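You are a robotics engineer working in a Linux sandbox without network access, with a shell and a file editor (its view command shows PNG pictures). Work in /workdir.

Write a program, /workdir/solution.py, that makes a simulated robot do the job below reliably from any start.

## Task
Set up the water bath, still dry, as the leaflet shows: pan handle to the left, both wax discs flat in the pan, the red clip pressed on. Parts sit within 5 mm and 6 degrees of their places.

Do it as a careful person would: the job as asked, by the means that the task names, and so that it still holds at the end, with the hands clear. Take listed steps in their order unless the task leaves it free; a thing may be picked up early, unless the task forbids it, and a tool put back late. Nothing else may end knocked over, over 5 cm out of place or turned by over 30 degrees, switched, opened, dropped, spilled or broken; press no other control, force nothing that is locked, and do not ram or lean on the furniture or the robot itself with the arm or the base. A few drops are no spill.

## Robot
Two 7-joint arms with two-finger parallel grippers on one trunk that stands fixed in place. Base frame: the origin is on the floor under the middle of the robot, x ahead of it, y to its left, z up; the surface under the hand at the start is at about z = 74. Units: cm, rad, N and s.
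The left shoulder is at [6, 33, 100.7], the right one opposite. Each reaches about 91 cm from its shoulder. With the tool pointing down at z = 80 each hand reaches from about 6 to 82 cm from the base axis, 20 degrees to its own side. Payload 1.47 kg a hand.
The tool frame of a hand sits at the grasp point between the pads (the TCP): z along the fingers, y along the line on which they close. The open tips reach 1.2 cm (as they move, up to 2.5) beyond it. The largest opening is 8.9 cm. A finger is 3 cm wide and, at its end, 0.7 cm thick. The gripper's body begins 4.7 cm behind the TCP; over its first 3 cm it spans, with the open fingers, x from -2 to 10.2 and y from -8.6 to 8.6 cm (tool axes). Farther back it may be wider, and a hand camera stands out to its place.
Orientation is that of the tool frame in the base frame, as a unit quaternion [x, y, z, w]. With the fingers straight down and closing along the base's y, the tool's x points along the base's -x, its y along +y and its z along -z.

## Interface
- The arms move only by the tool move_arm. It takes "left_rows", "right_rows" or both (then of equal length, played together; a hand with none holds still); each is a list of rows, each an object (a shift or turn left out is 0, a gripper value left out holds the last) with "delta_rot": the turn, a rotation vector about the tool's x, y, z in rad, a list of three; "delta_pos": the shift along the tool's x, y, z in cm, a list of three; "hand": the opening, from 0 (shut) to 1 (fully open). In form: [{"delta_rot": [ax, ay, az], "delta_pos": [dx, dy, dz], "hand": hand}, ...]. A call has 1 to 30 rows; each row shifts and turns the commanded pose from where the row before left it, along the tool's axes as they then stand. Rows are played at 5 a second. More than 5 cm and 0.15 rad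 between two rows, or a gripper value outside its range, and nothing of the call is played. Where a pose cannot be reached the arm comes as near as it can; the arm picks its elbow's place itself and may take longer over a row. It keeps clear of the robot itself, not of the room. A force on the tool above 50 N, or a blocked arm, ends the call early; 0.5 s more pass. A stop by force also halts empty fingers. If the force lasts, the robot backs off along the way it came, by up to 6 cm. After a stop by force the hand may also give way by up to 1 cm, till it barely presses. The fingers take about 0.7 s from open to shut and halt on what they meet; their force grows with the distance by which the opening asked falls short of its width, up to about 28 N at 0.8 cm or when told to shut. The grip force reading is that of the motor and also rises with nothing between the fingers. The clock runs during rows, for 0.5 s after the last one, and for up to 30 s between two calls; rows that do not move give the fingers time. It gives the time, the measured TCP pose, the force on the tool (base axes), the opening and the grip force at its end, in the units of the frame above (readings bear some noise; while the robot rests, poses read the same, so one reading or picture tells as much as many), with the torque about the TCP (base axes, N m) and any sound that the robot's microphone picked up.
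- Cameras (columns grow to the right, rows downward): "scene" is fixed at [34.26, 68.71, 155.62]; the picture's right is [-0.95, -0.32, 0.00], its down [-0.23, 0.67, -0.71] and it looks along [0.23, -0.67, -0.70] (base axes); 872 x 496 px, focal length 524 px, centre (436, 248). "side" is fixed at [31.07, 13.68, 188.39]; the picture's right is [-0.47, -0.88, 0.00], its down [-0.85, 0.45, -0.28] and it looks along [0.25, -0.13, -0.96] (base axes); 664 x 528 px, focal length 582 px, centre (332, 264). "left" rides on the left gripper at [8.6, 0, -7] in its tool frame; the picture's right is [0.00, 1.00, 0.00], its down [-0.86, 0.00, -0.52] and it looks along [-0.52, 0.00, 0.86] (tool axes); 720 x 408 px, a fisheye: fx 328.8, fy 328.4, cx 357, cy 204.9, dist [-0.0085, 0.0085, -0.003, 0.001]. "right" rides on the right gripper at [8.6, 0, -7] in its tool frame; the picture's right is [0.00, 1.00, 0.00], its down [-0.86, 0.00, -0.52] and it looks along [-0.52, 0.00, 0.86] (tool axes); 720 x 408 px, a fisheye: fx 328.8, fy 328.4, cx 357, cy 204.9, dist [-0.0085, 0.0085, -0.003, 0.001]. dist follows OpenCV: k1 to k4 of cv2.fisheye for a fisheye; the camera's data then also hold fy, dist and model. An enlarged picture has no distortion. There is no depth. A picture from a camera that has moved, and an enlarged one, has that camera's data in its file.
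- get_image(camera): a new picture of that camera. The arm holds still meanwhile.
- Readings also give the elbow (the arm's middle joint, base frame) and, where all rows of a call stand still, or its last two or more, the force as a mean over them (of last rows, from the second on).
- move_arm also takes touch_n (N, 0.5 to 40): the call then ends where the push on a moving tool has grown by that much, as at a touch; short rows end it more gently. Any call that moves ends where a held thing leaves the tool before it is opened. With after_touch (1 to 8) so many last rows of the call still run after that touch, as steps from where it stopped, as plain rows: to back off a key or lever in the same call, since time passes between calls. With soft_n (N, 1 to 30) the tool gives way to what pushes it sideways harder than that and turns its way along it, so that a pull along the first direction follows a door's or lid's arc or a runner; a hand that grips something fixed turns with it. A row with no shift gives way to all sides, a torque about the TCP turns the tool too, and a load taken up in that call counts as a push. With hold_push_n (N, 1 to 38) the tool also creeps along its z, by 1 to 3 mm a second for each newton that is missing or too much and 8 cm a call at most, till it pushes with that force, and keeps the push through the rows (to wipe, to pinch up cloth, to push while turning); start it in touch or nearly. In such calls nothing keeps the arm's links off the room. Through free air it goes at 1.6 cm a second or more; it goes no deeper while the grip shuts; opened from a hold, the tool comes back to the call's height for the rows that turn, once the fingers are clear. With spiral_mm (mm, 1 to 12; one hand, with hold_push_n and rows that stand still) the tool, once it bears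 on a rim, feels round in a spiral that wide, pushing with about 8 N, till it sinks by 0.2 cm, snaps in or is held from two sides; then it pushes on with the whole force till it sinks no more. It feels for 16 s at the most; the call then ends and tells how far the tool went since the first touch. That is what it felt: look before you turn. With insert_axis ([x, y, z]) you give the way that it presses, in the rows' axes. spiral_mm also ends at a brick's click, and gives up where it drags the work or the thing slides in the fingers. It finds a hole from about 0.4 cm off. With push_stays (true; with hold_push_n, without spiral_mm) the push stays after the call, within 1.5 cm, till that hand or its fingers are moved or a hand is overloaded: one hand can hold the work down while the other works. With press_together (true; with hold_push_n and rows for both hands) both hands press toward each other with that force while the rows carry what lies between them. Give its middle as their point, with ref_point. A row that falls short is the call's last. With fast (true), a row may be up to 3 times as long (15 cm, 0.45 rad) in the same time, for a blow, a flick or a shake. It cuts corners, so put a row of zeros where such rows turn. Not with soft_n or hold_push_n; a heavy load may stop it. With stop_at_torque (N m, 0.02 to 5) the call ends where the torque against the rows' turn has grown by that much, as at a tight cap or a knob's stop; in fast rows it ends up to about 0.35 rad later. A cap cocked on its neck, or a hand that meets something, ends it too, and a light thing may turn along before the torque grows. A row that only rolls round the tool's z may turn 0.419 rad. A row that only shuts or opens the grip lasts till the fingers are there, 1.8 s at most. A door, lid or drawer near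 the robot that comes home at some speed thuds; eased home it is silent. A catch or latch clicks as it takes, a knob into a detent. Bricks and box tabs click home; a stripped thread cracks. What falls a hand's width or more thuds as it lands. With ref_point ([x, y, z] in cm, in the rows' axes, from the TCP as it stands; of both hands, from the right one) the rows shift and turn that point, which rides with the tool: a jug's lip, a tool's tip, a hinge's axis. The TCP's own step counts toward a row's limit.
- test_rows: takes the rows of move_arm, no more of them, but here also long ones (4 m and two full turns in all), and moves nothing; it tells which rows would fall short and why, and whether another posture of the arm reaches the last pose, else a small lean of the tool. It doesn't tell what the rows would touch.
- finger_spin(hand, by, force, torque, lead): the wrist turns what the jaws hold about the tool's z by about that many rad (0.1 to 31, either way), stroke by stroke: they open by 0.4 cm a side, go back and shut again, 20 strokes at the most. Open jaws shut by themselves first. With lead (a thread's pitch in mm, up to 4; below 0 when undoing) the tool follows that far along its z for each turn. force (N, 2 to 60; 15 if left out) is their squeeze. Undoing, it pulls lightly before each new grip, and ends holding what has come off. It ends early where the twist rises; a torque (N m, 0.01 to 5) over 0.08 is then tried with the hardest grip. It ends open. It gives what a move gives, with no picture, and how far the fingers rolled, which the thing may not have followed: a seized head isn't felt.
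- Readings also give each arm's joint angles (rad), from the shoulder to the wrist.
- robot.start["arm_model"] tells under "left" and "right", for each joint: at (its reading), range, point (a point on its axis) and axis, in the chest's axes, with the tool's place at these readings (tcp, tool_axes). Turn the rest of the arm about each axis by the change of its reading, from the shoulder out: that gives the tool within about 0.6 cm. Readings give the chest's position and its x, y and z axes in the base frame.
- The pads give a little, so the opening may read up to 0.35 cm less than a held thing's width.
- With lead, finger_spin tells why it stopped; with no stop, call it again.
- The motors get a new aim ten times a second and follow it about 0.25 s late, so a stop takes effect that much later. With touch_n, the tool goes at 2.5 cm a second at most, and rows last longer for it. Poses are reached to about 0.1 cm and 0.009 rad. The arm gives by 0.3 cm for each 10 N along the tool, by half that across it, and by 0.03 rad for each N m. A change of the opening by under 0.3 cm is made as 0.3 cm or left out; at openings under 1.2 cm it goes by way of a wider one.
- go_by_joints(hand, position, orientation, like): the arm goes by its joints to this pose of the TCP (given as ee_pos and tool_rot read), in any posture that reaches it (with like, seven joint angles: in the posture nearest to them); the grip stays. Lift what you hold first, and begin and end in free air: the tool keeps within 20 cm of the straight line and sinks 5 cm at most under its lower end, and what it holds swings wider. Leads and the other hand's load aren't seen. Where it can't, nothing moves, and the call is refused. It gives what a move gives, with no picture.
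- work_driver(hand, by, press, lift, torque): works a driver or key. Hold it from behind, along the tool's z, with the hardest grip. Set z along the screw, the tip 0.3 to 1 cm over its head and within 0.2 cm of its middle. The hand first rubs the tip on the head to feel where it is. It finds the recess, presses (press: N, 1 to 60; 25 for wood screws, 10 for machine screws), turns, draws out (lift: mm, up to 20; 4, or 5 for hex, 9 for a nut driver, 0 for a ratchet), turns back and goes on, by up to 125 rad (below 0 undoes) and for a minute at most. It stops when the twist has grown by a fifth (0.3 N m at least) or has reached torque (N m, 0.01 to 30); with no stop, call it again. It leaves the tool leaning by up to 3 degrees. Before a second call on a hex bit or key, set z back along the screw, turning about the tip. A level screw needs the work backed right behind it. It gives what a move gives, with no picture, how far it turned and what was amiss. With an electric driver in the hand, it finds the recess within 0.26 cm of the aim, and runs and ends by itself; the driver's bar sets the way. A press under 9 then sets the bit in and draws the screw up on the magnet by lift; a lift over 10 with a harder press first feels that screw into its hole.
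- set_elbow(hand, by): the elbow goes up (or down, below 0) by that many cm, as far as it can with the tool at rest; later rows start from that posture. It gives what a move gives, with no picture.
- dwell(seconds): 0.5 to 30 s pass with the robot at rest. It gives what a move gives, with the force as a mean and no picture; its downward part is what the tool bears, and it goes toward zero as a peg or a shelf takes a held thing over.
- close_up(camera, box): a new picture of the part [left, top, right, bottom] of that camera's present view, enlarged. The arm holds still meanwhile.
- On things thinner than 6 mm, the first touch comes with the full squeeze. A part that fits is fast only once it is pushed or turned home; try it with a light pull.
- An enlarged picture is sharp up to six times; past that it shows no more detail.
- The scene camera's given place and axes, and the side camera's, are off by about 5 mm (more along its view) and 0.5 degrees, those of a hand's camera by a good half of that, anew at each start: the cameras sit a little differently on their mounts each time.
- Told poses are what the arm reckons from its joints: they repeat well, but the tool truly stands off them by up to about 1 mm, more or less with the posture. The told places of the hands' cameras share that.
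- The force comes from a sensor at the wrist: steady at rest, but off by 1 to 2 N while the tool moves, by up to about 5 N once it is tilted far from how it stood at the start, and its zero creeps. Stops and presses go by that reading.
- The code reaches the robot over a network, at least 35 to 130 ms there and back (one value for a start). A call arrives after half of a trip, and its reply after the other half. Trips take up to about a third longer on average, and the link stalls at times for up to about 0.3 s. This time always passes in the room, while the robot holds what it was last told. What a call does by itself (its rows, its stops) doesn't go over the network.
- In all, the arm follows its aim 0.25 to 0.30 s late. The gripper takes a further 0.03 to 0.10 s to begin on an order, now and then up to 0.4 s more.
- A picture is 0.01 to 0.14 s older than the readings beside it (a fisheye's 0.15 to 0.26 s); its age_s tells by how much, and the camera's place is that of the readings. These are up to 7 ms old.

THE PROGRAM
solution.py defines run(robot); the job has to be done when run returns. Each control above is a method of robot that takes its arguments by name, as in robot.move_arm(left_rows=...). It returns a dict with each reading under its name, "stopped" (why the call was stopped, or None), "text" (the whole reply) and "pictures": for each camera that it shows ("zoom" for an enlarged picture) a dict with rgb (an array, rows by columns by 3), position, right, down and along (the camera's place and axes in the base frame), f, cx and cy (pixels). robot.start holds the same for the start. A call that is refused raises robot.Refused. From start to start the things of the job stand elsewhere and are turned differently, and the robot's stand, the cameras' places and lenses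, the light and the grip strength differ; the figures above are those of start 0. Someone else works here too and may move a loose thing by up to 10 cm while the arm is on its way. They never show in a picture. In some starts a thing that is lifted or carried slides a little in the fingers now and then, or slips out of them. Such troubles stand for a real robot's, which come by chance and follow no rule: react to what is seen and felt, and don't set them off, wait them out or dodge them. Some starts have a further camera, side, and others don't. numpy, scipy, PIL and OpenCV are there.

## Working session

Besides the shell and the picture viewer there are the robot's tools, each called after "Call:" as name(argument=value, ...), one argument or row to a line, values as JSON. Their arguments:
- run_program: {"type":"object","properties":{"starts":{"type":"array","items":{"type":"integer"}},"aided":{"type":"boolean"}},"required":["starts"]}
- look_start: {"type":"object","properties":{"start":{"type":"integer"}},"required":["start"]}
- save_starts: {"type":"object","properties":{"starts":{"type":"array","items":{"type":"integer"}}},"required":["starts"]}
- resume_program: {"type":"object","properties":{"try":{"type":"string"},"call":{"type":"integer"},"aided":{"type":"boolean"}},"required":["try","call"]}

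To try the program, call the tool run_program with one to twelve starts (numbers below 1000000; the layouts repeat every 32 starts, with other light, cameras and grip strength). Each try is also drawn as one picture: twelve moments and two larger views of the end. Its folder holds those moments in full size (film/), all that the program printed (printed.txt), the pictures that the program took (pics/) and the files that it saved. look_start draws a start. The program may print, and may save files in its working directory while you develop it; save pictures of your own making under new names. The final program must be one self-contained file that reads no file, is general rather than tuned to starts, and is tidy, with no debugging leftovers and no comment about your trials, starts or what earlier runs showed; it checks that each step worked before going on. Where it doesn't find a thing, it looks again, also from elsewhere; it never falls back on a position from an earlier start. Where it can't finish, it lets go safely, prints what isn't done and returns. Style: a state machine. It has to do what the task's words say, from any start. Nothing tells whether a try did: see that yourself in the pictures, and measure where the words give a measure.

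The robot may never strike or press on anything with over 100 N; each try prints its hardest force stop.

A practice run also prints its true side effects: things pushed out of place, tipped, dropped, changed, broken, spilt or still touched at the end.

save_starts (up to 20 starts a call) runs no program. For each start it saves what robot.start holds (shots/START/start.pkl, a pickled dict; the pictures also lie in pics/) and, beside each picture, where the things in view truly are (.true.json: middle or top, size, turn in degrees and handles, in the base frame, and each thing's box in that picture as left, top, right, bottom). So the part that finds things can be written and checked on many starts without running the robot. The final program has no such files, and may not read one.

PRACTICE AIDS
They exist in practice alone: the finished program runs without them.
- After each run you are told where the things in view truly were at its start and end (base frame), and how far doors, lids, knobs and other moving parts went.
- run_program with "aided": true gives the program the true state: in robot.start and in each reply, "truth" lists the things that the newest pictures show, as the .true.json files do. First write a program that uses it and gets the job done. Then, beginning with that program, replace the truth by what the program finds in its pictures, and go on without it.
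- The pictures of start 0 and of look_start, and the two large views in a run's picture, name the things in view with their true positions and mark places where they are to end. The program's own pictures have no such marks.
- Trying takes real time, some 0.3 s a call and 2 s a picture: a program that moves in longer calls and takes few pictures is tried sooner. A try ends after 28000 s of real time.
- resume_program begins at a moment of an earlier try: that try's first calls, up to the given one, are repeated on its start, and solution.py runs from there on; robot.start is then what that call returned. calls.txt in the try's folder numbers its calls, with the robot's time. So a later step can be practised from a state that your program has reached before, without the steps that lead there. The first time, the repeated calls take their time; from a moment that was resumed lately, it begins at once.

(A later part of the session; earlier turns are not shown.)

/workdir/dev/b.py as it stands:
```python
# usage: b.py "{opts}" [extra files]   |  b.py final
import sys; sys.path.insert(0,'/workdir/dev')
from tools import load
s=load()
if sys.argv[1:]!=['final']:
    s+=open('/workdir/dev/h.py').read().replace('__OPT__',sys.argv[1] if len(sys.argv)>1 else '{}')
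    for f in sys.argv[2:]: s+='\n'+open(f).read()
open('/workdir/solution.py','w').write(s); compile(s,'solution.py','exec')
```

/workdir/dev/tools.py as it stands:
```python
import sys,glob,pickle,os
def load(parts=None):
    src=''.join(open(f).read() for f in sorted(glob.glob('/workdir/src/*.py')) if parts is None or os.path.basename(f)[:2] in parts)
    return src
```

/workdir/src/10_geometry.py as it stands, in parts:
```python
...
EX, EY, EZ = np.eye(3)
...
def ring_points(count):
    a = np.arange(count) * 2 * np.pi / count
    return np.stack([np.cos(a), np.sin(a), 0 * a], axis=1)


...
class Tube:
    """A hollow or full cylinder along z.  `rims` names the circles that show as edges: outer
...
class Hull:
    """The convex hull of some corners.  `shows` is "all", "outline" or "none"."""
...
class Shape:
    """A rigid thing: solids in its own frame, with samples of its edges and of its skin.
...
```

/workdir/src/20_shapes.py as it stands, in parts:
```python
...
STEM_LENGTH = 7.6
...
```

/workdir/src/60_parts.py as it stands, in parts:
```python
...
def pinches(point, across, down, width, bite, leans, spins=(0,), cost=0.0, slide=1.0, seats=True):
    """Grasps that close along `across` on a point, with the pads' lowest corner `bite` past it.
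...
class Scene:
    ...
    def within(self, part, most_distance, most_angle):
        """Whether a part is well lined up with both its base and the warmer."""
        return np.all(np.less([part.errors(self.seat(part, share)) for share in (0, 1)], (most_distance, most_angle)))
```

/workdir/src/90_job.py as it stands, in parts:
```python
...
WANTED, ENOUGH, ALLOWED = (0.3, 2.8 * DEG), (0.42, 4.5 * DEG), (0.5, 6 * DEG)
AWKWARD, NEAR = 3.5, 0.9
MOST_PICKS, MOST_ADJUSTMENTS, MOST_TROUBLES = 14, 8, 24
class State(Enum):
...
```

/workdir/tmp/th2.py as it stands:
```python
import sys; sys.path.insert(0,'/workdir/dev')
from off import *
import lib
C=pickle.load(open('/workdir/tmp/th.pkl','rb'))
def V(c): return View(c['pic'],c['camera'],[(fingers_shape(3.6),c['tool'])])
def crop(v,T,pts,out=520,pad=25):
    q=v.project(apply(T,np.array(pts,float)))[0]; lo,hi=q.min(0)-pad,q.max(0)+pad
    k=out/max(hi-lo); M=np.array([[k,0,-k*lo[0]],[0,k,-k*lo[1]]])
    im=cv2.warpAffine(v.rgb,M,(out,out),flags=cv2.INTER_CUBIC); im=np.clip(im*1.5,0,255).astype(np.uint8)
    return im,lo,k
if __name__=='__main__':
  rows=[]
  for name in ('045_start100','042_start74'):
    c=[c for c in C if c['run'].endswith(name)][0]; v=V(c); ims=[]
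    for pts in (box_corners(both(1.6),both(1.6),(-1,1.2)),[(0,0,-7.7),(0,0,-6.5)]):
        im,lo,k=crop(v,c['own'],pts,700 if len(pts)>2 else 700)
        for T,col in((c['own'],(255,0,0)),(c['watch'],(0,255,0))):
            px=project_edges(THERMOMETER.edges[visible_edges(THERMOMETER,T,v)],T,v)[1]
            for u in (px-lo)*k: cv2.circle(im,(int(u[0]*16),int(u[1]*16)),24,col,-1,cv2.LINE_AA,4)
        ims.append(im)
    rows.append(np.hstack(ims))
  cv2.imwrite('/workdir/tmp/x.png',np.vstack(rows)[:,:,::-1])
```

```bash
cd /workdir; python3 - <<'E'
import sys; sys.path.insert(0,'dev'); from ed import sub
sub('20','''THERMOMETER = Shape([Tube(0, 1.89, 0, 1.22), Tube(0, 0.42, -1.0, 0.02, rims=""),
                     Tube(0, 0.14, 0.5 - STEM_LENGTH, -0.5, rims=""),
                     Hull(np.vstack([0.14 * ring_points(12) + (0.5 - STEM_LENGTH) * EZ,
                                     [-STEM_LENGTH * EZ]]), "outline")], 0.2)
''','''THERMOMETER = Shape([Tube(0, 1.89, 0, 1.2), cone((1.85, 0), (1.65, -0.2), 36), Tube(0, 0.48, -1.0, 0, rims=""),
                     Tube(0, 0.17, 0.4 - STEM_LENGTH, -0.5, rims=""),
                     cone((0.17, 0.4 - STEM_LENGTH), (0.05, -STEM_LENGTH), 12)], 0.2)
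''')
sub('20','''marks=[Hull(np.vstack([3.75 * ring_points(48), 4.48 * ring_points(48) + 8.41 * EZ]), "outline"),
                   Tube(3.57, 5, 0.27, 1, rims="ib", sides=False)])''','''marks=[cone((3.75, 0), (4.48, 8.41), 48), Tube(3.57, 5, 0.27, 1, rims="ib", sides=False)])''')
sub('10','''def both(value):''','''def cone(first, second, count):
    """A smooth solid between two circles, each given by its radius and height."""
    return Hull(np.vstack([radius * ring_points(count) + z * EZ for radius, z in (first, second)]), "outline")


def both(value):''')
sub('60','pinches((0, 0, 0.61), EY, -EX, 3.78','pinches((0, 0, 0.6), EY, -EX, 3.78')
sub('60','pinches((0, 0, z), EY, -EX, 0.28, bite','pinches((0, 0, z), EY, -EX, 0.34, bite')
sub('60','pinches((0, 0, 0.61), EZ, -EX, 1.22,','pinches((0, 0, 0.5), EZ, -EX, 1.4,')
sub('90','''        upper.adjustments += 1 if hold else MOST_ADJUSTMENTS
        if hold is None or np.linalg.norm(shift) < 0.15:
            return State.CHOOSE
''','''        upper.adjustments += 1 if hold else MOST_ADJUSTMENTS
        if hold is None and not self.scene.within(upper.base, LEAST_NUDGE, WANTED[1]):
            self.part = upper.base
            return State.ADJUST
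        if hold is None or np.linalg.norm(shift) < LEAST_NUDGE:
            return State.CHOOSE
''')
sub('90','''        on the lower one, and under a firm push both go together."""''','''        on the lower one, and under a firm push both go together.  Where the fingers cannot get
        at them, the pan is moved instead."""''')
sub('90','AWKWARD, NEAR = 3.5, 0.9','AWKWARD, NEAR, LEAST_NUDGE = 3.5, 0.9, 0.15')
E
python3 tmp/th3.py 2>&1 | head -1
grep -n -B12 -A8 "fingers met" runs/045_start102/dev.txt | cut -c1-200; grep -n -B45 -A3 "catches" runs/045_start84/dev.txt | sed -E 's/ [0-9.]+ \[[0-9. ]+\] [0-9]+ d/ d/; s/ +/ /g' | cut -c1-170
```

```text
old mean [ 0.868 -0.042 -0.009  0.043 -0.638] sd [0.035 0.087 0.077 0.091 0.378]
89-   #225 move_arm stop: stopped in row 12 (left hand): touch [] [ 0.2 -0.6  0.7]
90-#228 t452 w526 cpu64 CHECK pan
91-  #235 inspect pan 0.79 [0.8  0.78] 1042 d [-0.01  0.1   0.03  0.08  0.06  0.04] at [67.96 13.09 83.18] tilt 0.0 hd -90.1
92-  err [-0.09  0.    0.03] [0.1  0.05]
93-#235 t465 w536 cpu65 CHOOSE pan
94-#235 t465 w536 cpu65 CHECK lower wax disc
95-  #242 inspect lower wax disc 0.76 [0.79 0.73] 247 d [ 0.14 -0.03  0.27  0.    0.    0.  ] at [53.97 19.14 75.43] tilt 0.0 hd 0.0
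96-#242 t479 w546 cpu66 PLAN lower wax disc
97-  plan True 0.2 l w5.18 g6.8 c0.0 sl4 at[53.97 19.25 78.12] cam90 -> l w5.18 g5.9 c0.2 sl4 at[67.88 12.97 93.57] cam-135
98-#242 t479 w547 cpu67 PICK lower wax disc
99-  #245 glance lower wax disc 0.79 [0.79] 127 d [-0.01 -0.   -0.    0.    0.   -0.  ] at [53.96 19.14 75.43] tilt 0.0 hd 0.0
100-   #248 move_arm stop: stopped in row 4 (left hand): touch [] [ 0.1 -0.2  1.3]
101:  !! Lost('the fingers met something on their way to the lower wax disc') [(array([ 0.61,  0.24, -0.38,  2.11,  0.21,  0.81,  1.67]), array([53.96, 19.77, 85.6 ]))]
102-#249 t490 w556 cpu67 RECOVER lower wax disc
103-#250 t493 w557 cpu67 SURVEY lower wax disc
104-  leaf True cal [(np.True_, array([-0.03, -0.08,  0.27,  0.13,  0.2 , -0.22])), (np.True_, array([ 0.07,  0.17, -0.21, -0.16, -0.17, -0.07]))] []
105-#271 t524 w585 cpu73 REVIEW lower wax disc
106-  #279 inspect collar 0.84 [0.85 0.83] 307 d [ 0.01  0.05 -0.   -0.   -0.    0.02] at [67.96 13.04 86.45] tilt 0.0 hd 90.0
107-  #286 inspect pan 0.79 [0.78 0.79] 1040 d [-0.   -0.01  0.01  0.    0.   -0.  ] at [67.96 13.08 83.2 ] tilt 0.0 hd -90.1
108-#286 t554 w605 cpu75 CHOOSE lower wax disc
109-#286 t554 w608 cpu77 CHECK lower wax disc
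108- #269 measure_grip upper wax disc d [-0.01 0. 0.01 0.01 -0.06 0. ] at [63.1 13.03 93.92] tilt 0.3 hd -45.3
109- #271 glance pan d [-0.04 -0.03 0. 0. -0. 0. ] at [63.13 12.94 83.16] tilt 0.0 hd -90.2
110-#272 t514 w545 cpu58 PLACE upper wax disc
111-#275 t522 w551 cpu58 CHECK upper wax disc
112- #282 inspect upper wax disc d [-0. 0.16 0.08 -0.12 0.13 0. ] at [63.07 13.07 85.19] tilt 0.0 hd -45.4
113- err [-0.1 -0.02 0.08] [0.13 0. ]
114-#282 t532 w560 cpu60 CHOOSE upper wax disc
115-#282 t532 w560 cpu60 CHECK clip
116- #289 inspect pan d [ 0.02 0.04 0.05 -0. 0. 0.1 ] at [63.15 12.98 83.21] tilt 0.0 hd -90.1
117- #295 inspect clip d [ 0.15 -0.11 0.16 0. -0. -0.85] at [61.29 -1.17 75.39] tilt 0.0 hd 99.3
118-#295 t559 w579 cpu62 PLAN clip
119- plan True 1.1 l w2.36 g3.2 c0.9 sl10 at[61.1 -0. 78.65] cam-81 -> l w2.36 g3.1 c0.0 sl10 at[63.14 8.13 95.12] cam90
120-#295 t559 w579 cpu62 PICK clip
121- #298 glance clip d [ 0.01 0.03 -0. -0. -0. -0.03] at [61.3 -1.14 75.39] tilt 0.0 hd 99.3
122- #305 measure_grip clip d [ 0.08 0.01 -0.04 0.12 0.17 -0.04] at [61.43 -1.84 79.75] tilt 0.4 hd 99.1
123-#305 t575 w594 cpu63 CARRY clip
124- #309 measure_grip clip d [ 0. 0. -0.01 0.07 -0.03 -0.01] at [63.23 9.29 95.08] tilt 0.3 hd -90.0
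125- #311 glance pan d [ 0.02 -0.09 -0. 0. -0. -0. ] at [63.17 12.89 83.21] tilt 0.0 hd -90.1
126-#312 t589 w614 cpu64 ALIGN clip
127- #319 watch clip d [ 0.05 0.24 -0.02 -0.74 0.2 0.44] spread 0.045 [array([ 63., -20., 109.]), array([ 63., -17., 114.])]
128- #319 watch pan d [ 0.03 0.09 -0.01 -0. -0. 0.3 ] spread 0.025 
129-#320 t602 w630 cpu65 PLACE clip
130- #321 move_arm stop: stopped in row 17 (left hand): touch [] [0. 0.3 0.3]
131- #324 move_arm stop: stopped in row 7 (left hand): touch [] [0.2 0.4 0.2]
132- #327 move_arm stop: stopped in row 8 (left hand): touch [] [0.1 0.4 0.3]
133- #330 move_arm stop: stopped in row 8 (left hand): touch [] [0.2 0.3 0.4]
134- #333 move_arm stop: stopped in row 8 (left hand): touch [] [-0.2 0.4 -0.1]
135- #334 move_arm stop: stopped in row 7 (left hand): touch [] [-0.2 0.5 -0.4]
136- #337 move_arm stop: stopped in row 6 (left hand): touch [] [0.1 0.3 0.4]
137- #340 move_arm stop: stopped in row 8 (left hand): touch [] [0.1 0.5 0.2]
138- #343 move_arm stop: stopped in row 7 (left hand): touch [] [0.2 0.4 0.4]
139- #346 move_arm stop: stopped in row 8 (left hand): touch [] [-0.2 0.5 0.3]
140- #349 move_arm stop: stopped in row 8 (left hand): touch [] [-0.2 0.5 -0.2]
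141- #350 move_arm stop: stopped in row 7 (left hand): touch [] [-0.1 0.2 -0.1]
142- #353 move_arm stop: stopped in row 8 (left hand): touch [] [0.1 0.5 0.1]
143- #356 move_arm stop: stopped in row 9 (left hand): touch [] [-0.1 0.6 0.2]
144- #359 move_arm stop: stopped in row 9 (left hand): touch [] [ 0.1 0.4 -0.1]
145- #362 move_arm stop: stopped in row 8 (left hand): touch [] [0. 0.2 0.2]
146- #365 move_arm stop: stopped in row 9 (left hand): touch [] [-0.1 0.4 0.1]
147- #368 move_arm stop: stopped in row 8 (left hand): touch [] [0.1 0.3 0.3]
148- #371 move_arm stop: stopped in row 9 (left hand): touch [] [-0.1 0.5 0.4]
149- #374 move_arm stop: stopped in row 7 (left hand): touch [] [0. 0.2 0.2]
150- #377 move_arm stop: stopped in row 9 (left hand): touch [] [0. 0.4 0.3]
151- #380 move_arm stop: stopped in row 9 (left hand): touch [] [0.1 0.5 0.2]
152- #383 move_arm stop: stopped in row 9 (left hand): touch [] [0.2 0.4 0.3]
153: !! Trouble('the clip catches on its way down') [(array([ 0.42, 0.48, -0.08, 1.36, 0.2 , 1.25, 1.87]), array([63. , 7.88, 98.47]))]
154-#386 t689 w780 cpu66 RECOVER clip
155- #391 move_arm stop: stopped in row 12 (left hand): touch [] [0.3 0.3 0.1]
156-#393 t702 w797 cpu66 SURVEY clip
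```

```bash
cd /workdir; sed -n 109,122p runs/045_start102/dev.txt | cut -c1-200; grep -n "^24[5-9] \|^29[0-9] " runs/045_start102/joints.txt | awk '{print $1,$2,$3,$4,$5,$(NF-3),$(NF-2),$(NF-1),$NF}'; echo; sed -n '/PLAN collar/,/CHECK pan/p' runs/045_start103/dev.txt | sed -E 's/ [0-9.]+ \[[0-9. ]+\] [0-9]+ d/ d/; s/ +/ /g' | cut -c1-190 | head -50
```

```text
#286 t554 w608 cpu77 CHECK lower wax disc
  #293 inspect lower wax disc 0.84 [0.87 0.8 ] 257 d [ 0.04 -0.02  0.07  0.    0.    0.  ] at [67.   32.97 75.41] tilt 0.0 hd -0.0
#293 t568 w617 cpu77 PLAN lower wax disc
  plan True 0.2 l w5.18 g6.8 c0.0 sl4 at[66.92 33.05 78.1 ] cam-45 -> l w5.18 g5.9 c0.1 sl4 at[67.88 12.96 93.58] cam45
#293 t568 w617 cpu78 PICK lower wax disc
  #296 glance lower wax disc 0.81 [0.81] 126 d [-0.01  0.02 -0.   -0.   -0.   -0.  ] at [66.99 32.99 75.41] tilt 0.0 hd -0.0
  #303 measure_grip lower wax disc 0.84 [0.84] 118 d [-0.    0.02 -0.05  0.75 -0.07  0.05] at [66.56 33.37 82.84] tilt 0.5 hd 0.0
#303 t587 w632 cpu79 CARRY lower wax disc
  #306 measure_grip lower wax disc 0.8 [0.8] 117 d [ 0.    0.   -0.01  0.01  0.05 -0.  ] at [67.96 13.   93.92] tilt 0.3 hd 89.7
  #308 glance pan 0.8 [0.8] 345 d [-0.   -0.03 -0.    0.   -0.    0.  ] at [67.96 13.05 83.2 ] tilt 0.0 hd -90.1
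#309 t595 w643 cpu80 PLACE lower wax disc
#312 t603 w649 cpu80 CHECK lower wax disc
  #319 inspect lower wax disc 0.82 [0.79 0.85] 248 d [-0.2   0.24  0.09  0.28  0.05  0.  ] at [67.7  13.29 83.64] tilt 0.0 hd 90.2
  err [-0.26 -0.26  0.09] [0.38 0.  ]
213:246 left 53.97 19.76 85.61 6.8 0.5 -0.3 0.4
215:247 left 53.94 19.38 78.91 6.8 0.3 0.0 0.4
217:248 left 54.0 19.27 78.75 6.8 0.1 -0.2 1.3
218:249 left 53.86 19.79 85.63 6.8 0.3 -0.7 0.6
251:290 left 64.96 36.5 89.99 8.88 0.7 0.0 0.5
253:294 left 66.5 33.44 85.66 6.8 0.3 -0.1 0.5
255:297 left 66.52 33.47 85.65 6.8 0.2 -0.4 0.7
257:298 left 66.85 33.17 78.89 6.8 0.3 -0.1 0.5
259:299 left 66.86 33.07 78.11 6.8 0.2 -0.2 0.5

#143 t280 w350 cpu42 PLAN collar
 plan True 0.0 r w3.49 g5.1 c0.0 sl0 at[ 62.6 -34.35 77.99] cam-100 -> r w3.49 g4.2 c0.0 sl0 at[62.99 -7.91 88.98] cam0
#143 t280 w351 cpu43 PICK collar
 #146 glance collar d [0. 0. 0. 0. 0. 0.] at [ 68.36 -35.38 75.35] tilt 0.0 hd 169.8
 !! Lost('the collar is not where it was') [(array([ 0.27, 0.51, -0.33, 1.81, 0.21, 0.86, 1.58]), array([ 62.65, -34.43, 82.5 ]))]
#146 t283 w354 cpu43 RECOVER collar
#147 t287 w356 cpu43 SURVEY collar
 leaf True cal [(np.True_, array([-0.38, 0.02, -0.17, 0.11, 0.15, 0.01])), (np.True_, array([ 0.01, -0.15, 0.5 , 0.12, 0.05, 0.25]))] []
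#166 t311 w382 cpu49 REVIEW collar
 #173 inspect pot d [ 0. 0.04 -0.01 -0. 0. 0.04] at [62.95 -2.02 80.99] tilt 0.0 hd -89.6
 #180 inspect trivet d [-0.02 -0.01 0.03 0. -0. -0.01] at [62.86 -1.96 81.58] tilt 0.0 hd 150.2
#180 t342 w404 cpu51 CHOOSE collar
#180 t342 w407 cpu52 CHECK collar
 #188 inspect collar d [ 0.04 -0. 0.01 0. -0. 0.05] at [ 66.77 -25.62 75.38] tilt 0.0 hd 175.9
#188 t362 w420 cpu53 PLAN collar
 plan True 0.0 r w3.49 g5.1 c0.0 sl0 at[ 61.02 -26.72 78.02] cam-79 -> r w3.49 g4.2 c0.0 sl0 at[64.51 -7.69 88.97] cam15
#188 t362 w420 cpu54 PICK collar
 #191 glance collar d [-0.05 0.01 -0. -0. 0. -0.02] at [ 66.72 -25.61 75.38] tilt 0.0 hd 175.9
 #196 move_arm stop: stopped in row 6 (right hand): the held thing left the tool; the commanded pose is now the measured one [] [-0.4 -0.3 -0.3]
 !! Trouble('the right arm stopped in row 6 (right hand): the held thing left the tool; the commanded pose is now the measured one') [(array([ 0.26, 0.45, -0.16, 1.88, 0.09, 0.82, 1.43]), ar
#196 t375 w430 cpu54 RECOVER collar
#198 t379 w431 cpu54 SURVEY collar
 leaf True cal [(np.True_, array([-0.38, 0.02, -0.17, 0.11, 0.15, 0.01])), (np.True_, array([ 0.01, -0.15, 0.5 , 0.12, 0.05, 0.25]))] []
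#217 t405 w455 cpu58 REVIEW collar
 #224 inspect pot d [-0.01 0.01 0.02 -0. 0. 0.01] at [62.95 -2.01 81.01] tilt 0.0 hd -89.6
 #231 inspect trivet d [ 0. -0. -0.01 0. 0. -0.03] at [62.86 -1.97 81.56] tilt 0.0 hd 150.2
#231 t434 w475 cpu60 CHOOSE collar
#231 t434 w478 cpu62 CHECK collar
 #238 inspect collar d [ 0.02 -0. 0.01 0. -0. 0.06] at [ 66.65 -26.27 75.38] tilt 0.0 hd -177.2
#238 t452 w489 cpu63 PLAN collar
 plan True 0.0 r w3.49 g5.1 c0.0 sl0 at[ 61.73 -29.44 78.03] cam-57 -> r w3.49 g4.2 c0.0 sl0 at[65.91 -7.09 88.99] cam30
#238 t452 w489 cpu63 PICK collar
 #241 glance collar d [-0.04 -0.01 -0. -0. 0. -0.08] at [ 66.6 -26.28 75.38] tilt 0.0 hd -177.3
 #248 measure_grip collar d [-0. -0.01 -0.03 -0.13 0.17 0.47] at [ 66.49 -26.21 79.78] tilt 0.1 hd -176.8
#248 t466 w501 cpu64 CARRY collar
 #251 measure_grip collar d [-0. 0. 0.01 0.08 -0.11 0.08] at [62.96 -2.04 88.89] tilt 0.1 hd -89.6
 #253 glance pot d [ 0.01 -0.01 0. 0. 0. -0. ] at [62.96 -2.03 81.01] tilt 0.0 hd -89.6
#254 t475 w513 cpu65 PLACE collar
 #257 measure_grip collar d [ 0. 0.01 -0.01 0.01 0.06 0.01] at [62.95 -2.07 87.2 ] tilt 0.1 hd -90.1
 #258 move_arm stop: stopped in row 10 (right hand): touch [] [-0.4 -0.6 0.1]
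#261 t486 w526 cpu66 CHECK collar
 #268 inspect collar d [-0.01 0.02 0.14 -0.01 -0. -0.14] at [62.88 -2.06 86.48] tilt 0.0 hd -89.7
 err [ 0.02 -0.09 0.14] [0.17 0.08]
#268 t499 w534 cpu66 CHOOSE collar
#268 t499 w534 cpu66 CHECK pan
```

```bash
cd /workdir; grep -n "inspect upper\|plan" runs/045_start102/dev.txt | sed -n 1,14p | cut -c1-170; grep -c "fingers met" runs/0[34]*/dev.txt | grep -v ":0"
```

```text
8:  #44 inspect upper wax disc 0.7 [0.75 0.65] 247 d [-0.05 -0.13  0.28 -4.25  5.66 -0.01] at [74.47 25.33 75.44] tilt 0.0 hd -91.6
10:  plan False 0.1 l w5.18 g6.8 c0.0 sl4 at[74.4  25.41 78.13] cam-47 -> l w5.18 g5.9 c0.0 sl4 at[67.04 32.86 78.03] cam90
20:  plan False 3.5 l w0.28 g1.1 c1.5 sl22 at[69.68  1.01 79.03] cam-27 -> l w0.28 g1.0 c0.1 sl20 at[59.03 29.78 78.87] cam-90
30:  plan True 0.2 l w0.44 g2.0 c0.2 sl0 at[73.21 43.57 80.99] cam-58 -> l w0.44 g1.1 c0.0 sl0 at[61.95  9.51 86.81] cam-60
47:  plan True 0.3 l w7.58 g8.9 c0.0 sl0 at[59.38 50.1  77.29] cam5 -> l w7.58 g8.3 c0.3 sl0 at[68.48 13.28 83.74] cam30
63:  plan True 0.8 r w3.49 g5.1 c0.0 sl16 at[ 69.26 -24.39  78.12] cam-36 -> r w3.49 g4.2 c0.5 sl16 at[65.88  7.47 89.35] cam-15
80:  plan True 2.0 l w0.6 g2.2 c1.1 sl16 at[ 55.47 -11.97  83.8 ] cam-164 -> l w0.6 g2.2 c0.5 sl16 at[69.77  9.17 91.66] cam29
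97:  plan True 0.2 l w5.18 g6.8 c0.0 sl4 at[53.97 19.25 78.12] cam90 -> l w5.18 g5.9 c0.2 sl4 at[67.88 12.97 93.57] cam-135
112:  plan True 0.2 l w5.18 g6.8 c0.0 sl4 at[66.92 33.05 78.1 ] cam-45 -> l w5.18 g5.9 c0.1 sl4 at[67.88 12.96 93.58] cam45
125:  #325 inspect upper wax disc 0.78 [0.8  0.76] 248 d [ 0.13 -0.    0.04  0.    0.   -0.  ] at [55.41 16.46 75.39] tilt 0.0 hd 0.0
127:  plan True 1.1 l w5.18 g6.8 c0.7 sl8 at[55.32 16.68 78.15] cam-67 -> l w5.18 g5.9 c0.3 sl8 at[67.82 12.84 93.66] cam52
136:  #350 inspect upper wax disc 0.75 [0.76 0.73] 240 d [ 0.    0.08  0.14 -0.19 -0.11  0.  ] at [67.99 13.13 85.29] tilt 0.0 hd 119.9
142:  #366 inspect upper wax disc 0.82 [0.79 0.86] 240 d [ 0.06  0.03 -0.11  0.   -0.    0.  ] at [67.78 13.29 85.18] tilt 0.0 hd 119.9
148:  #381 inspect upper wax disc 0.83 [0.83 0.83] 239 d [0.09 0.02 0.06 0.   0.   0.  ] at [68.08 13.05 85.24] tilt 0.0 hd 119.9
runs/036_start2/dev.txt:1
runs/039_start19/dev.txt:1
runs/040_start41/dev.txt:1
runs/045_start102/dev.txt:1
```

```bash
cd /workdir; python3 dev/b.py "{}"
```

```text
(no output)
```

Call:
run_program(
  starts=[104,105,106,107,108,109,110,111,112,128,129,130],
)

```text
start 104: the program ran to its end; ended at 896 s after 486 calls; force stops 0; side effects: none; picture: runs/046_start104/film.png
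truly, at the start (base frame, cm): enamel pot middle [71.5, 37.6, 78.3], turned 65.0 degrees; trivet middle [49.2, 40.6, 76.1], turned 27.0 degrees; steam collar middle [69.0, -25.5, 76.7], turned -90.0 degrees; melting pan middle [52.5, -22.2, 80.4], turned -90.0 degrees; wax disc middle [56.4, 18.1, 76.1], turned -5.0 degrees; wax disc middle [68.9, 15.9, 76.1], turned -173.0 degrees; dial thermometer middle [49.6, -7.7, 77.2], turned 105.0 degrees; thermometer clip middle [77.4, -9.0, 76.4], turned 92.0 degrees; wax warmer middle [62.4, 3.0, 78.2], turned -90.0 degrees; yellow work board middle [62.0, 3.0, 76.9], turned -90.0 degrees
truly, at the end (base frame, cm): enamel pot middle [63.2, 3.1, 84.1], turned 90.0 degrees; trivet middle [62.0, 3.7, 82.3], turned 150.0 degrees; steam collar middle [63.2, 3.1, 87.8], turned -90.0 degrees; melting pan middle [63.3, 7.9, 88.2], turned -90.0 degrees; wax disc middle [63.3, 3.0, 84.3], turned -5.0 degrees; wax disc middle [63.0, 3.0, 85.9], turned -133.0 degrees; dial thermometer middle [63.3, 0.2, 91.7], turned -179.0 degrees; thermometer clip middle [63.2, -0.7, 92.8], turned -92.0 degrees
The water bath is set up.

start 105: the program ran to its end; ended at 1021 s after 548 calls; force stops 0; side effects: none; picture: runs/046_start105/film.png
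truly, at the start (base frame, cm): enamel pot middle [71.9, 36.7, 78.3], turned 48.0 degrees; trivet middle [49.2, 20.9, 76.1], turned 119.0 degrees; steam collar middle [72.0, -30.2, 76.7], turned -179.0 degrees; melting pan middle [52.3, -18.1, 80.4], turned 114.0 degrees; wax disc middle [62.3, 18.0, 76.1], turned -110.0 degrees; wax disc middle [72.5, 19.6, 76.1], turned -72.0 degrees; dial thermometer middle [48.7, -2.5, 77.2], turned 123.0 degrees; thermometer clip middle [64.5, -10.6, 76.9], turned -90.0 degrees; wax warmer middle [62.4, 3.0, 78.2], turned -90.0 degrees; yellow work board middle [62.0, 3.0, 76.9], turned -90.0 degrees
truly, at the end (base frame, cm): enamel pot middle [63.0, 2.9, 84.1], turned 90.0 degrees; trivet middle [61.8, 3.5, 82.3], turned 150.0 degrees; steam collar middle [63.0, 2.8, 87.8], turned 90.0 degrees; melting pan middle [63.1, 7.7, 88.2], turned -90.0 degrees; wax disc middle [63.0, 3.0, 84.3], turned -35.0 degrees; wax disc middle [63.2, 2.7, 85.9], turned -91.0 degrees; dial thermometer middle [63.2, 0.0, 91.7], turned -4.0 degrees; thermometer clip middle [63.2, -0.8, 92.8], turned -90.0 degrees
The water bath is set up.

start 106: the program ran to its end; ended at 877 s after 484 calls; force stops 0; side effects: none; picture: runs/046_start106/film.png
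truly, at the start (base frame, cm): enamel pot middle [67.5, 37.5, 78.3], turned -14.0 degrees; trivet middle [49.3, 37.4, 76.1], turned 42.0 degrees; steam collar middle [72.1, -32.7, 76.7], turned 131.0 degrees; melting pan middle [54.6, -41.6, 77.6], turned 94.0 degrees; wax disc middle [51.6, 18.2, 76.1], turned 100.0 degrees; wax disc middle [67.2, 18.2, 76.1], turned 160.0 degrees; dial thermometer middle [51.4, -9.7, 77.2], turned 23.0 degrees; thermometer clip middle [61.3, -8.9, 76.4], turned -88.0 degrees; wax warmer middle [62.4, 3.0, 78.2], turned -90.0 degrees; yellow work board middle [62.0, 3.0, 76.9], turned -90.0 degrees
truly, at the end (base frame, cm): enamel pot middle [63.0, 3.0, 84.1], turned -90.0 degrees; trivet middle [62.9, 1.5, 82.3], turned -90.0 degrees; steam collar middle [63.0, 3.0, 87.8], turned -90.0 degrees; melting pan middle [63.1, 7.8, 88.2], turned -91.0 degrees; wax disc middle [63.1, 3.0, 84.3], turned 28.0 degrees; wax disc middle [63.0, 2.9, 85.9], turned 158.0 degrees; dial thermometer middle [63.0, 0.2, 91.7], turned -159.0 degrees; thermometer clip middle [62.9, -0.7, 92.8], turned -90.0 degrees
pick: the fingers met something on their way to the upper wax disc
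The water bath is set up.

start 107: the program ran to its end; ended at 943 s after 507 calls; force stops 0; side effects: none; picture: runs/046_start107/film.png
truly, at the start (base frame, cm): enamel pot middle [71.1, 35.4, 78.3], turned -90.0 degrees; trivet middle [49.2, 24.1, 76.1], turned -84.0 degrees; steam collar middle [72.3, -28.4, 76.7], turned -176.0 degrees; melting pan middle [51.3, -32.7, 80.4], turned -49.0 degrees; wax disc middle [48.8, 8.3, 76.1], turned 102.0 degrees; wax disc middle [63.0, 17.5, 76.1], turned -90.0 degrees; dial thermometer middle [74.8, -2.0, 77.2], turned -142.0 degrees; thermometer clip middle [64.6, -9.1, 76.4], turned 179.0 degrees; wax warmer middle [62.4, 3.0, 78.2], turned -90.0 degrees; yellow work board middle [62.0, 3.0, 76.9], turned -90.0 degrees
truly, at the end (base frame, cm): enamel pot middle [63.0, 3.1, 84.1], turned -90.0 degrees; trivet middle [62.9, 1.7, 82.3], turned -90.0 degrees; steam collar middle [62.9, 3.1, 87.8], turned -90.0 degrees; melting pan middle [63.0, 8.0, 88.2], turned -91.0 degrees; wax disc middle [62.9, 3.1, 84.3], turned -172.0 degrees; wax disc middle [62.9, 3.2, 85.9], turned -47.0 degrees; dial thermometer middle [62.8, 0.3, 91.7], turned -49.0 degrees; thermometer clip middle [62.8, -0.6, 92.8], turned -91.0 degrees
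The water bath is set up.

start 108: the program ran to its end; ended at 928 s after 483 calls; force stops 0; side effects: none; picture: runs/046_start108/film.png
truly, at the start (base frame, cm): enamel pot middle [65.3, 34.9, 78.3], turned -151.0 degrees; trivet middle [44.1, 30.1, 75.7], turned 139.0 degrees; steam collar middle [71.5, -37.5, 76.7], turned 7.0 degrees; melting pan middle [51.6, -30.8, 80.4], turned -58.0 degrees; wax disc middle [51.5, 9.5, 76.1], turned 92.0 degrees; wax disc middle [63.0, 12.5, 76.1], turned -90.0 degrees; dial thermometer middle [73.1, -17.4, 77.2], turned 102.0 degrees; thermometer clip middle [60.9, -16.1, 76.4], turned -127.0 degrees; wax warmer middle [62.4, -2.0, 78.2], turned -90.0 degrees; yellow work board middle [62.0, -2.0, 76.9], turned -90.0 degrees
truly, at the end (base frame, cm): enamel pot middle [63.1, -2.0, 84.1], turned -90.0 degrees; trivet middle [61.9, -1.1, 82.3], turned 150.0 degrees; steam collar middle [63.1, -1.7, 87.8], turned 90.0 degrees; melting pan middle [63.2, 3.1, 88.2], turned -90.0 degrees; wax disc middle [63.1, -1.7, 84.3], turned 18.0 degrees; wax disc middle [63.2, -1.8, 85.9], turned -105.0 degrees; dial thermometer middle [63.2, -4.5, 91.7], turned 123.0 degrees; thermometer clip middle [63.2, -5.4, 92.8], turned -91.0 degrees
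The water bath is set up.

start 109: the program ran to its end; ended at 1037 s after 578 calls; force stops 0; side effects: none; picture: runs/046_start109/film.png
truly, at the start (base frame, cm): enamel pot middle [74.7, 33.2, 78.3], turned -158.0 degrees; trivet middle [54.5, 25.5, 76.1], turned -94.0 degrees; steam collar middle [73.5, -33.6, 76.7], turned 77.0 degrees; melting pan middle [56.3, -37.9, 80.4], turned 97.0 degrees; wax disc middle [58.5, 12.5, 76.1], turned -90.0 degrees; wax disc middle [78.8, 12.7, 76.1], turned 86.0 degrees; dial thermometer middle [70.5, -19.0, 77.2], turned 143.0 degrees; thermometer clip middle [64.2, -13.1, 76.4], turned -6.0 degrees
truly, at the end (base frame, cm): enamel pot middle [68.0, -1.9, 84.1], turned 90.0 degrees; trivet middle [66.8, -1.2, 82.3], turned 150.0 degrees; steam collar middle [68.0, -1.8, 87.8], turned 90.0 degrees; melting pan middle [68.0, 3.1, 88.2], turned -90.0 degrees; wax disc middle [68.0, -1.7, 84.3], turned -105.0 degrees; wax disc middle [68.0, -1.8, 85.9], turned 108.0 degrees; dial thermometer middle [68.0, -4.7, 91.7], turned -168.0 degrees; thermometer clip middle [68.0, -5.5, 92.8], turned -90.0 degrees
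pick: the fingers missed the upper wax disc
carry: the pot is not where it was
The water bath is set up.

start 110: the program ran to its end; ended at 1574 s after 799 calls; force stops 0; side effects: none; picture: runs/046_start110/film.png
truly, at the start (base frame, cm): enamel pot middle [69.5, 31.5, 78.3], turned 0.0 degrees; trivet middle [45.9, 29.6, 76.1], turned 106.0 degrees; steam collar middle [69.3, -33.9, 76.7], turned -155.0 degrees; melting pan middle [52.5, -22.1, 80.4], turned -90.0 degrees; wax disc middle [45.2, 18.3, 75.8], turned 159.0 degrees; wax disc middle [63.0, 17.5, 76.1], turned -90.0 degrees; dial thermometer middle [53.1, -8.5, 77.2], turned 12.0 degrees; thermometer clip middle [61.4, -9.9, 76.4], turned -110.0 degrees; wax warmer middle [62.4, 3.0, 78.2], turned -90.0 degrees; yellow work board middle [62.0, 3.0, 76.9], turned -90.0 degrees
truly, at the end (base frame, cm): enamel pot middle [63.2, 3.0, 84.1], turned -90.0 degrees; trivet middle [63.0, 1.6, 82.3], turned -90.0 degrees; steam collar middle [63.2, 3.1, 87.8], turned -90.0 degrees; melting pan middle [63.2, 7.9, 88.2], turned -89.0 degrees; wax disc middle [63.0, 3.1, 85.9], turned -61.0 degrees; wax disc middle [63.2, 3.1, 84.3], turned -1.0 degrees; dial thermometer middle [63.3, 0.3, 91.7], turned 55.0 degrees; thermometer clip middle [63.3, -0.6, 92.8], turned -89.0 degrees
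set_down: the left arm stopped in row 5 (left hand): the held thing left the tool; the commanded pose is now the measured one
carry: the pot is not where it was
review: the collar is not where it was
pick: the upper wax disc is not where it was
The water bath is set up.

start 111: the program ran to its end; ended at 1221 s after 670 calls; force stops 0; side effects: none; picture: runs/046_start111/film.png
truly, at the start (base frame, cm): enamel pot middle [72.2, 26.6, 78.3], turned 162.0 degrees; trivet middle [52.4, 21.0, 76.1], turned -156.0 degrees; steam collar middle [69.0, -40.3, 76.7], turned -93.0 degrees; melting pan middle [53.5, -36.6, 80.4], turned 83.0 degrees; wax disc middle [61.7, 7.0, 76.1], turned 122.0 degrees; wax disc middle [70.6, 7.6, 76.1], turned -96.0 degrees; dial thermometer middle [49.4, -13.7, 77.2], turned 129.0 degrees; thermometer clip middle [75.9, -17.3, 76.4], turned 134.0 degrees; wax warmer middle [62.4, -7.0, 78.2], turned -90.0 degrees; yellow work board middle [62.0, -7.0, 76.9], turned -90.0 degrees
truly, at the end (base frame, cm): enamel pot middle [63.1, -7.0, 84.1], turned 90.0 degrees; trivet middle [63.1, -8.4, 82.3], turned -89.0 degrees; steam collar middle [63.0, -7.0, 87.8], turned -90.0 degrees; melting pan middle [63.1, -2.2, 88.2], turned -90.0 degrees; wax disc middle [63.0, -7.1, 84.3], turned -39.0 degrees; wax disc middle [63.1, -6.9, 85.9], turned -87.0 degrees; dial thermometer middle [63.1, -9.8, 91.7], turned -22.0 degrees; thermometer clip middle [63.0, -10.7, 92.8], turned -89.0 degrees
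pick: the fingers met something on their way to the thermometer
place: the clip catches on its way down
The water bath is set up.

start 112: the program ran to its end; ended at 906 s after 477 calls; force stops 0; side effects: none; picture: runs/046_start112/film.png
truly, at the start (base frame, cm): enamel pot middle [76.4, 36.0, 78.3], turned 77.0 degrees; trivet middle [50.4, 33.1, 76.1], turned 28.0 degrees; steam collar middle [69.0, -25.5, 76.7], turned -90.0 degrees; melting pan middle [48.8, -28.0, 80.4], turned 35.0 degrees; wax disc middle [53.6, 19.8, 76.1], turned -179.0 degrees; wax disc middle [67.3, 19.0, 76.1], turned 176.0 degrees; dial thermometer middle [75.0, -9.0, 77.2], turned -162.0 degrees; thermometer clip middle [60.4, -9.6, 76.4], turned -74.0 degrees; wax warmer middle [62.4, 3.0, 78.2], turned -90.0 degrees; yellow work board middle [62.0, 3.0, 76.9], turned -90.0 degrees
truly, at the end (base frame, cm): enamel pot middle [63.1, 2.9, 84.1], turned 90.0 degrees; trivet middle [64.3, 3.5, 82.3], turned 30.0 degrees; steam collar middle [63.1, 2.8, 87.8], turned -90.0 degrees; melting pan middle [63.3, 7.5, 88.2], turned -93.0 degrees; wax disc middle [63.1, 2.7, 84.3], turned 118.0 degrees; wax disc middle [63.3, 2.7, 85.9], turned 158.0 degrees; dial thermometer middle [63.0, -0.2, 91.7], turned -171.0 degrees; thermometer clip middle [62.9, -1.0, 92.8], turned -92.0 degrees
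The water bath is set up.

start 128: the program ran to its end; ended at 2052 s after 888 calls; force stops 0; side effects: none; picture: runs/046_start128/film.png
truly, at the start (base frame, cm): enamel pot middle [67.9, 28.0, 78.3], turned 167.0 degrees; trivet middle [50.5, 28.6, 76.1], turned 93.0 degrees; steam collar middle [71.1, -41.2, 76.7], turned -77.0 degrees; melting pan middle [53.5, -40.2, 80.4], turned -83.0 degrees; wax disc middle [49.2, 10.5, 76.1], turned -114.0 degrees; wax disc middle [62.2, 10.4, 76.1], turned 8.0 degrees; dial thermometer middle [54.1, -20.8, 77.2], turned 48.0 degrees; thermometer clip middle [62.6, -22.7, 76.4], turned -18.0 degrees; wax warmer middle [62.4, -7.0, 78.2], turned -90.0 degrees; yellow work board middle [62.0, -7.0, 76.9], turned -90.0 degrees
truly, at the end (base frame, cm): enamel pot middle [63.0, -7.1, 84.1], turned 90.0 degrees; trivet middle [61.7, -6.7, 82.3], turned 150.0 degrees; steam collar middle [62.9, -7.3, 87.8], turned -91.0 degrees; melting pan middle [62.9, -2.5, 87.9], turned -91.0 degrees; wax disc middle [62.8, -7.9, 84.9], turned -160.0 degrees; wax disc middle [62.2, 10.4, 76.1], turned 8.0 degrees; dial thermometer middle [54.3, -20.5, 77.2], turned 48.0 degrees; thermometer clip middle [47.9, -31.6, 76.4], turned -102.0 degrees
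pick: the pot is not where it was
pick: the fingers met something on their way to the upper wax disc
shove: the pan cannot be grasped where it lies
shove: the pan cannot be grasped where it lies
shove: the pan cannot be grasped where it lies
shove: the pan cannot be grasped where it lies
shove: the pan cannot be grasped where it lies
shove: the pan cannot be grasped where it lies
shove: the pan cannot be grasped where it lies
shove: the pan cannot be grasped where it lies
shove: the pan cannot be grasped where it lies
shove: the pan cannot be grasped where it lies
shove: the pan cannot be grasped where it lies
shove: the pan cannot be grasped where it lies
shove: the pan cannot be grasped where it lies
Not done: the pan is not in place; the lower wax disc is not within its tolerance; the upper wax disc is not in place; the clip is not in place; the thermometer is not in place

start 129: the program ran to its end; ended at 1092 s after 576 calls; force stops 0; side effects: none; picture: runs/046_start129/film.png
truly, at the start (base frame, cm): enamel pot middle [73.2, 42.2, 78.3], turned 148.0 degrees; trivet middle [51.7, 42.1, 76.1], turned 29.0 degrees; steam collar middle [73.2, -27.0, 76.7], turned -65.0 degrees; melting pan middle [52.5, -17.1, 80.4], turned -90.0 degrees; wax disc middle [55.7, 24.9, 76.1], turned -4.0 degrees; wax disc middle [63.0, 22.5, 76.1], turned -90.0 degrees; dial thermometer middle [74.0, 17.9, 77.2], turned -12.0 degrees; thermometer clip middle [74.7, -9.7, 76.4], turned 177.0 degrees; wax warmer middle [62.4, 8.0, 78.2], turned -90.0 degrees; yellow work board middle [62.0, 8.0, 76.9], turned -90.0 degrees
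truly, at the end (base frame, cm): enamel pot middle [63.0, 8.0, 84.1], turned 90.0 degrees; trivet middle [61.8, 8.6, 82.3], turned 150.0 degrees; steam collar middle [63.1, 8.1, 87.8], turned -90.0 degrees; melting pan middle [63.1, 12.9, 88.2], turned -90.0 degrees; wax disc middle [63.1, 8.0, 84.3], turned -51.0 degrees; wax disc middle [63.0, 8.1, 85.9], turned -178.0 degrees; dial thermometer middle [63.1, 5.2, 91.7], turned -123.0 degrees; thermometer clip middle [63.1, 4.3, 92.8], turned -90.0 degrees
The water bath is set up.

start 130: the program ran to its end; ended at 863 s after 486 calls; force stops 0; side effects: none; picture: runs/046_start130/film.png
truly, at the start (base frame, cm): enamel pot middle [73.2, 41.7, 78.3], turned 170.0 degrees; trivet middle [54.0, 41.3, 76.1], turned -140.0 degrees; steam collar middle [77.2, -25.5, 76.7], turned -150.0 degrees; melting pan middle [55.0, -22.5, 80.4], turned 7.0 degrees; wax disc middle [51.3, 9.8, 76.1], turned -71.0 degrees; wax disc middle [59.9, 22.9, 76.1], turned 3.0 degrees; dial thermometer middle [74.5, 27.0, 77.2], turned 53.0 degrees; thermometer clip middle [65.2, -5.2, 76.4], turned 17.0 degrees
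truly, at the end (base frame, cm): enamel pot middle [68.1, 8.1, 84.1], turned 90.0 degrees; trivet middle [66.8, 8.8, 82.3], turned 150.0 degrees; steam collar middle [68.1, 8.2, 87.8], turned -91.0 degrees; melting pan middle [68.0, 13.1, 88.2], turned -90.0 degrees; wax disc middle [68.0, 8.1, 85.9], turned 1.0 degrees; wax disc middle [67.9, 8.1, 84.3], turned 18.0 degrees; dial thermometer middle [68.0, 5.4, 91.7], turned 18.0 degrees; thermometer clip middle [68.0, 4.5, 92.8], turned -91.0 degrees
The water bath is set up.
```

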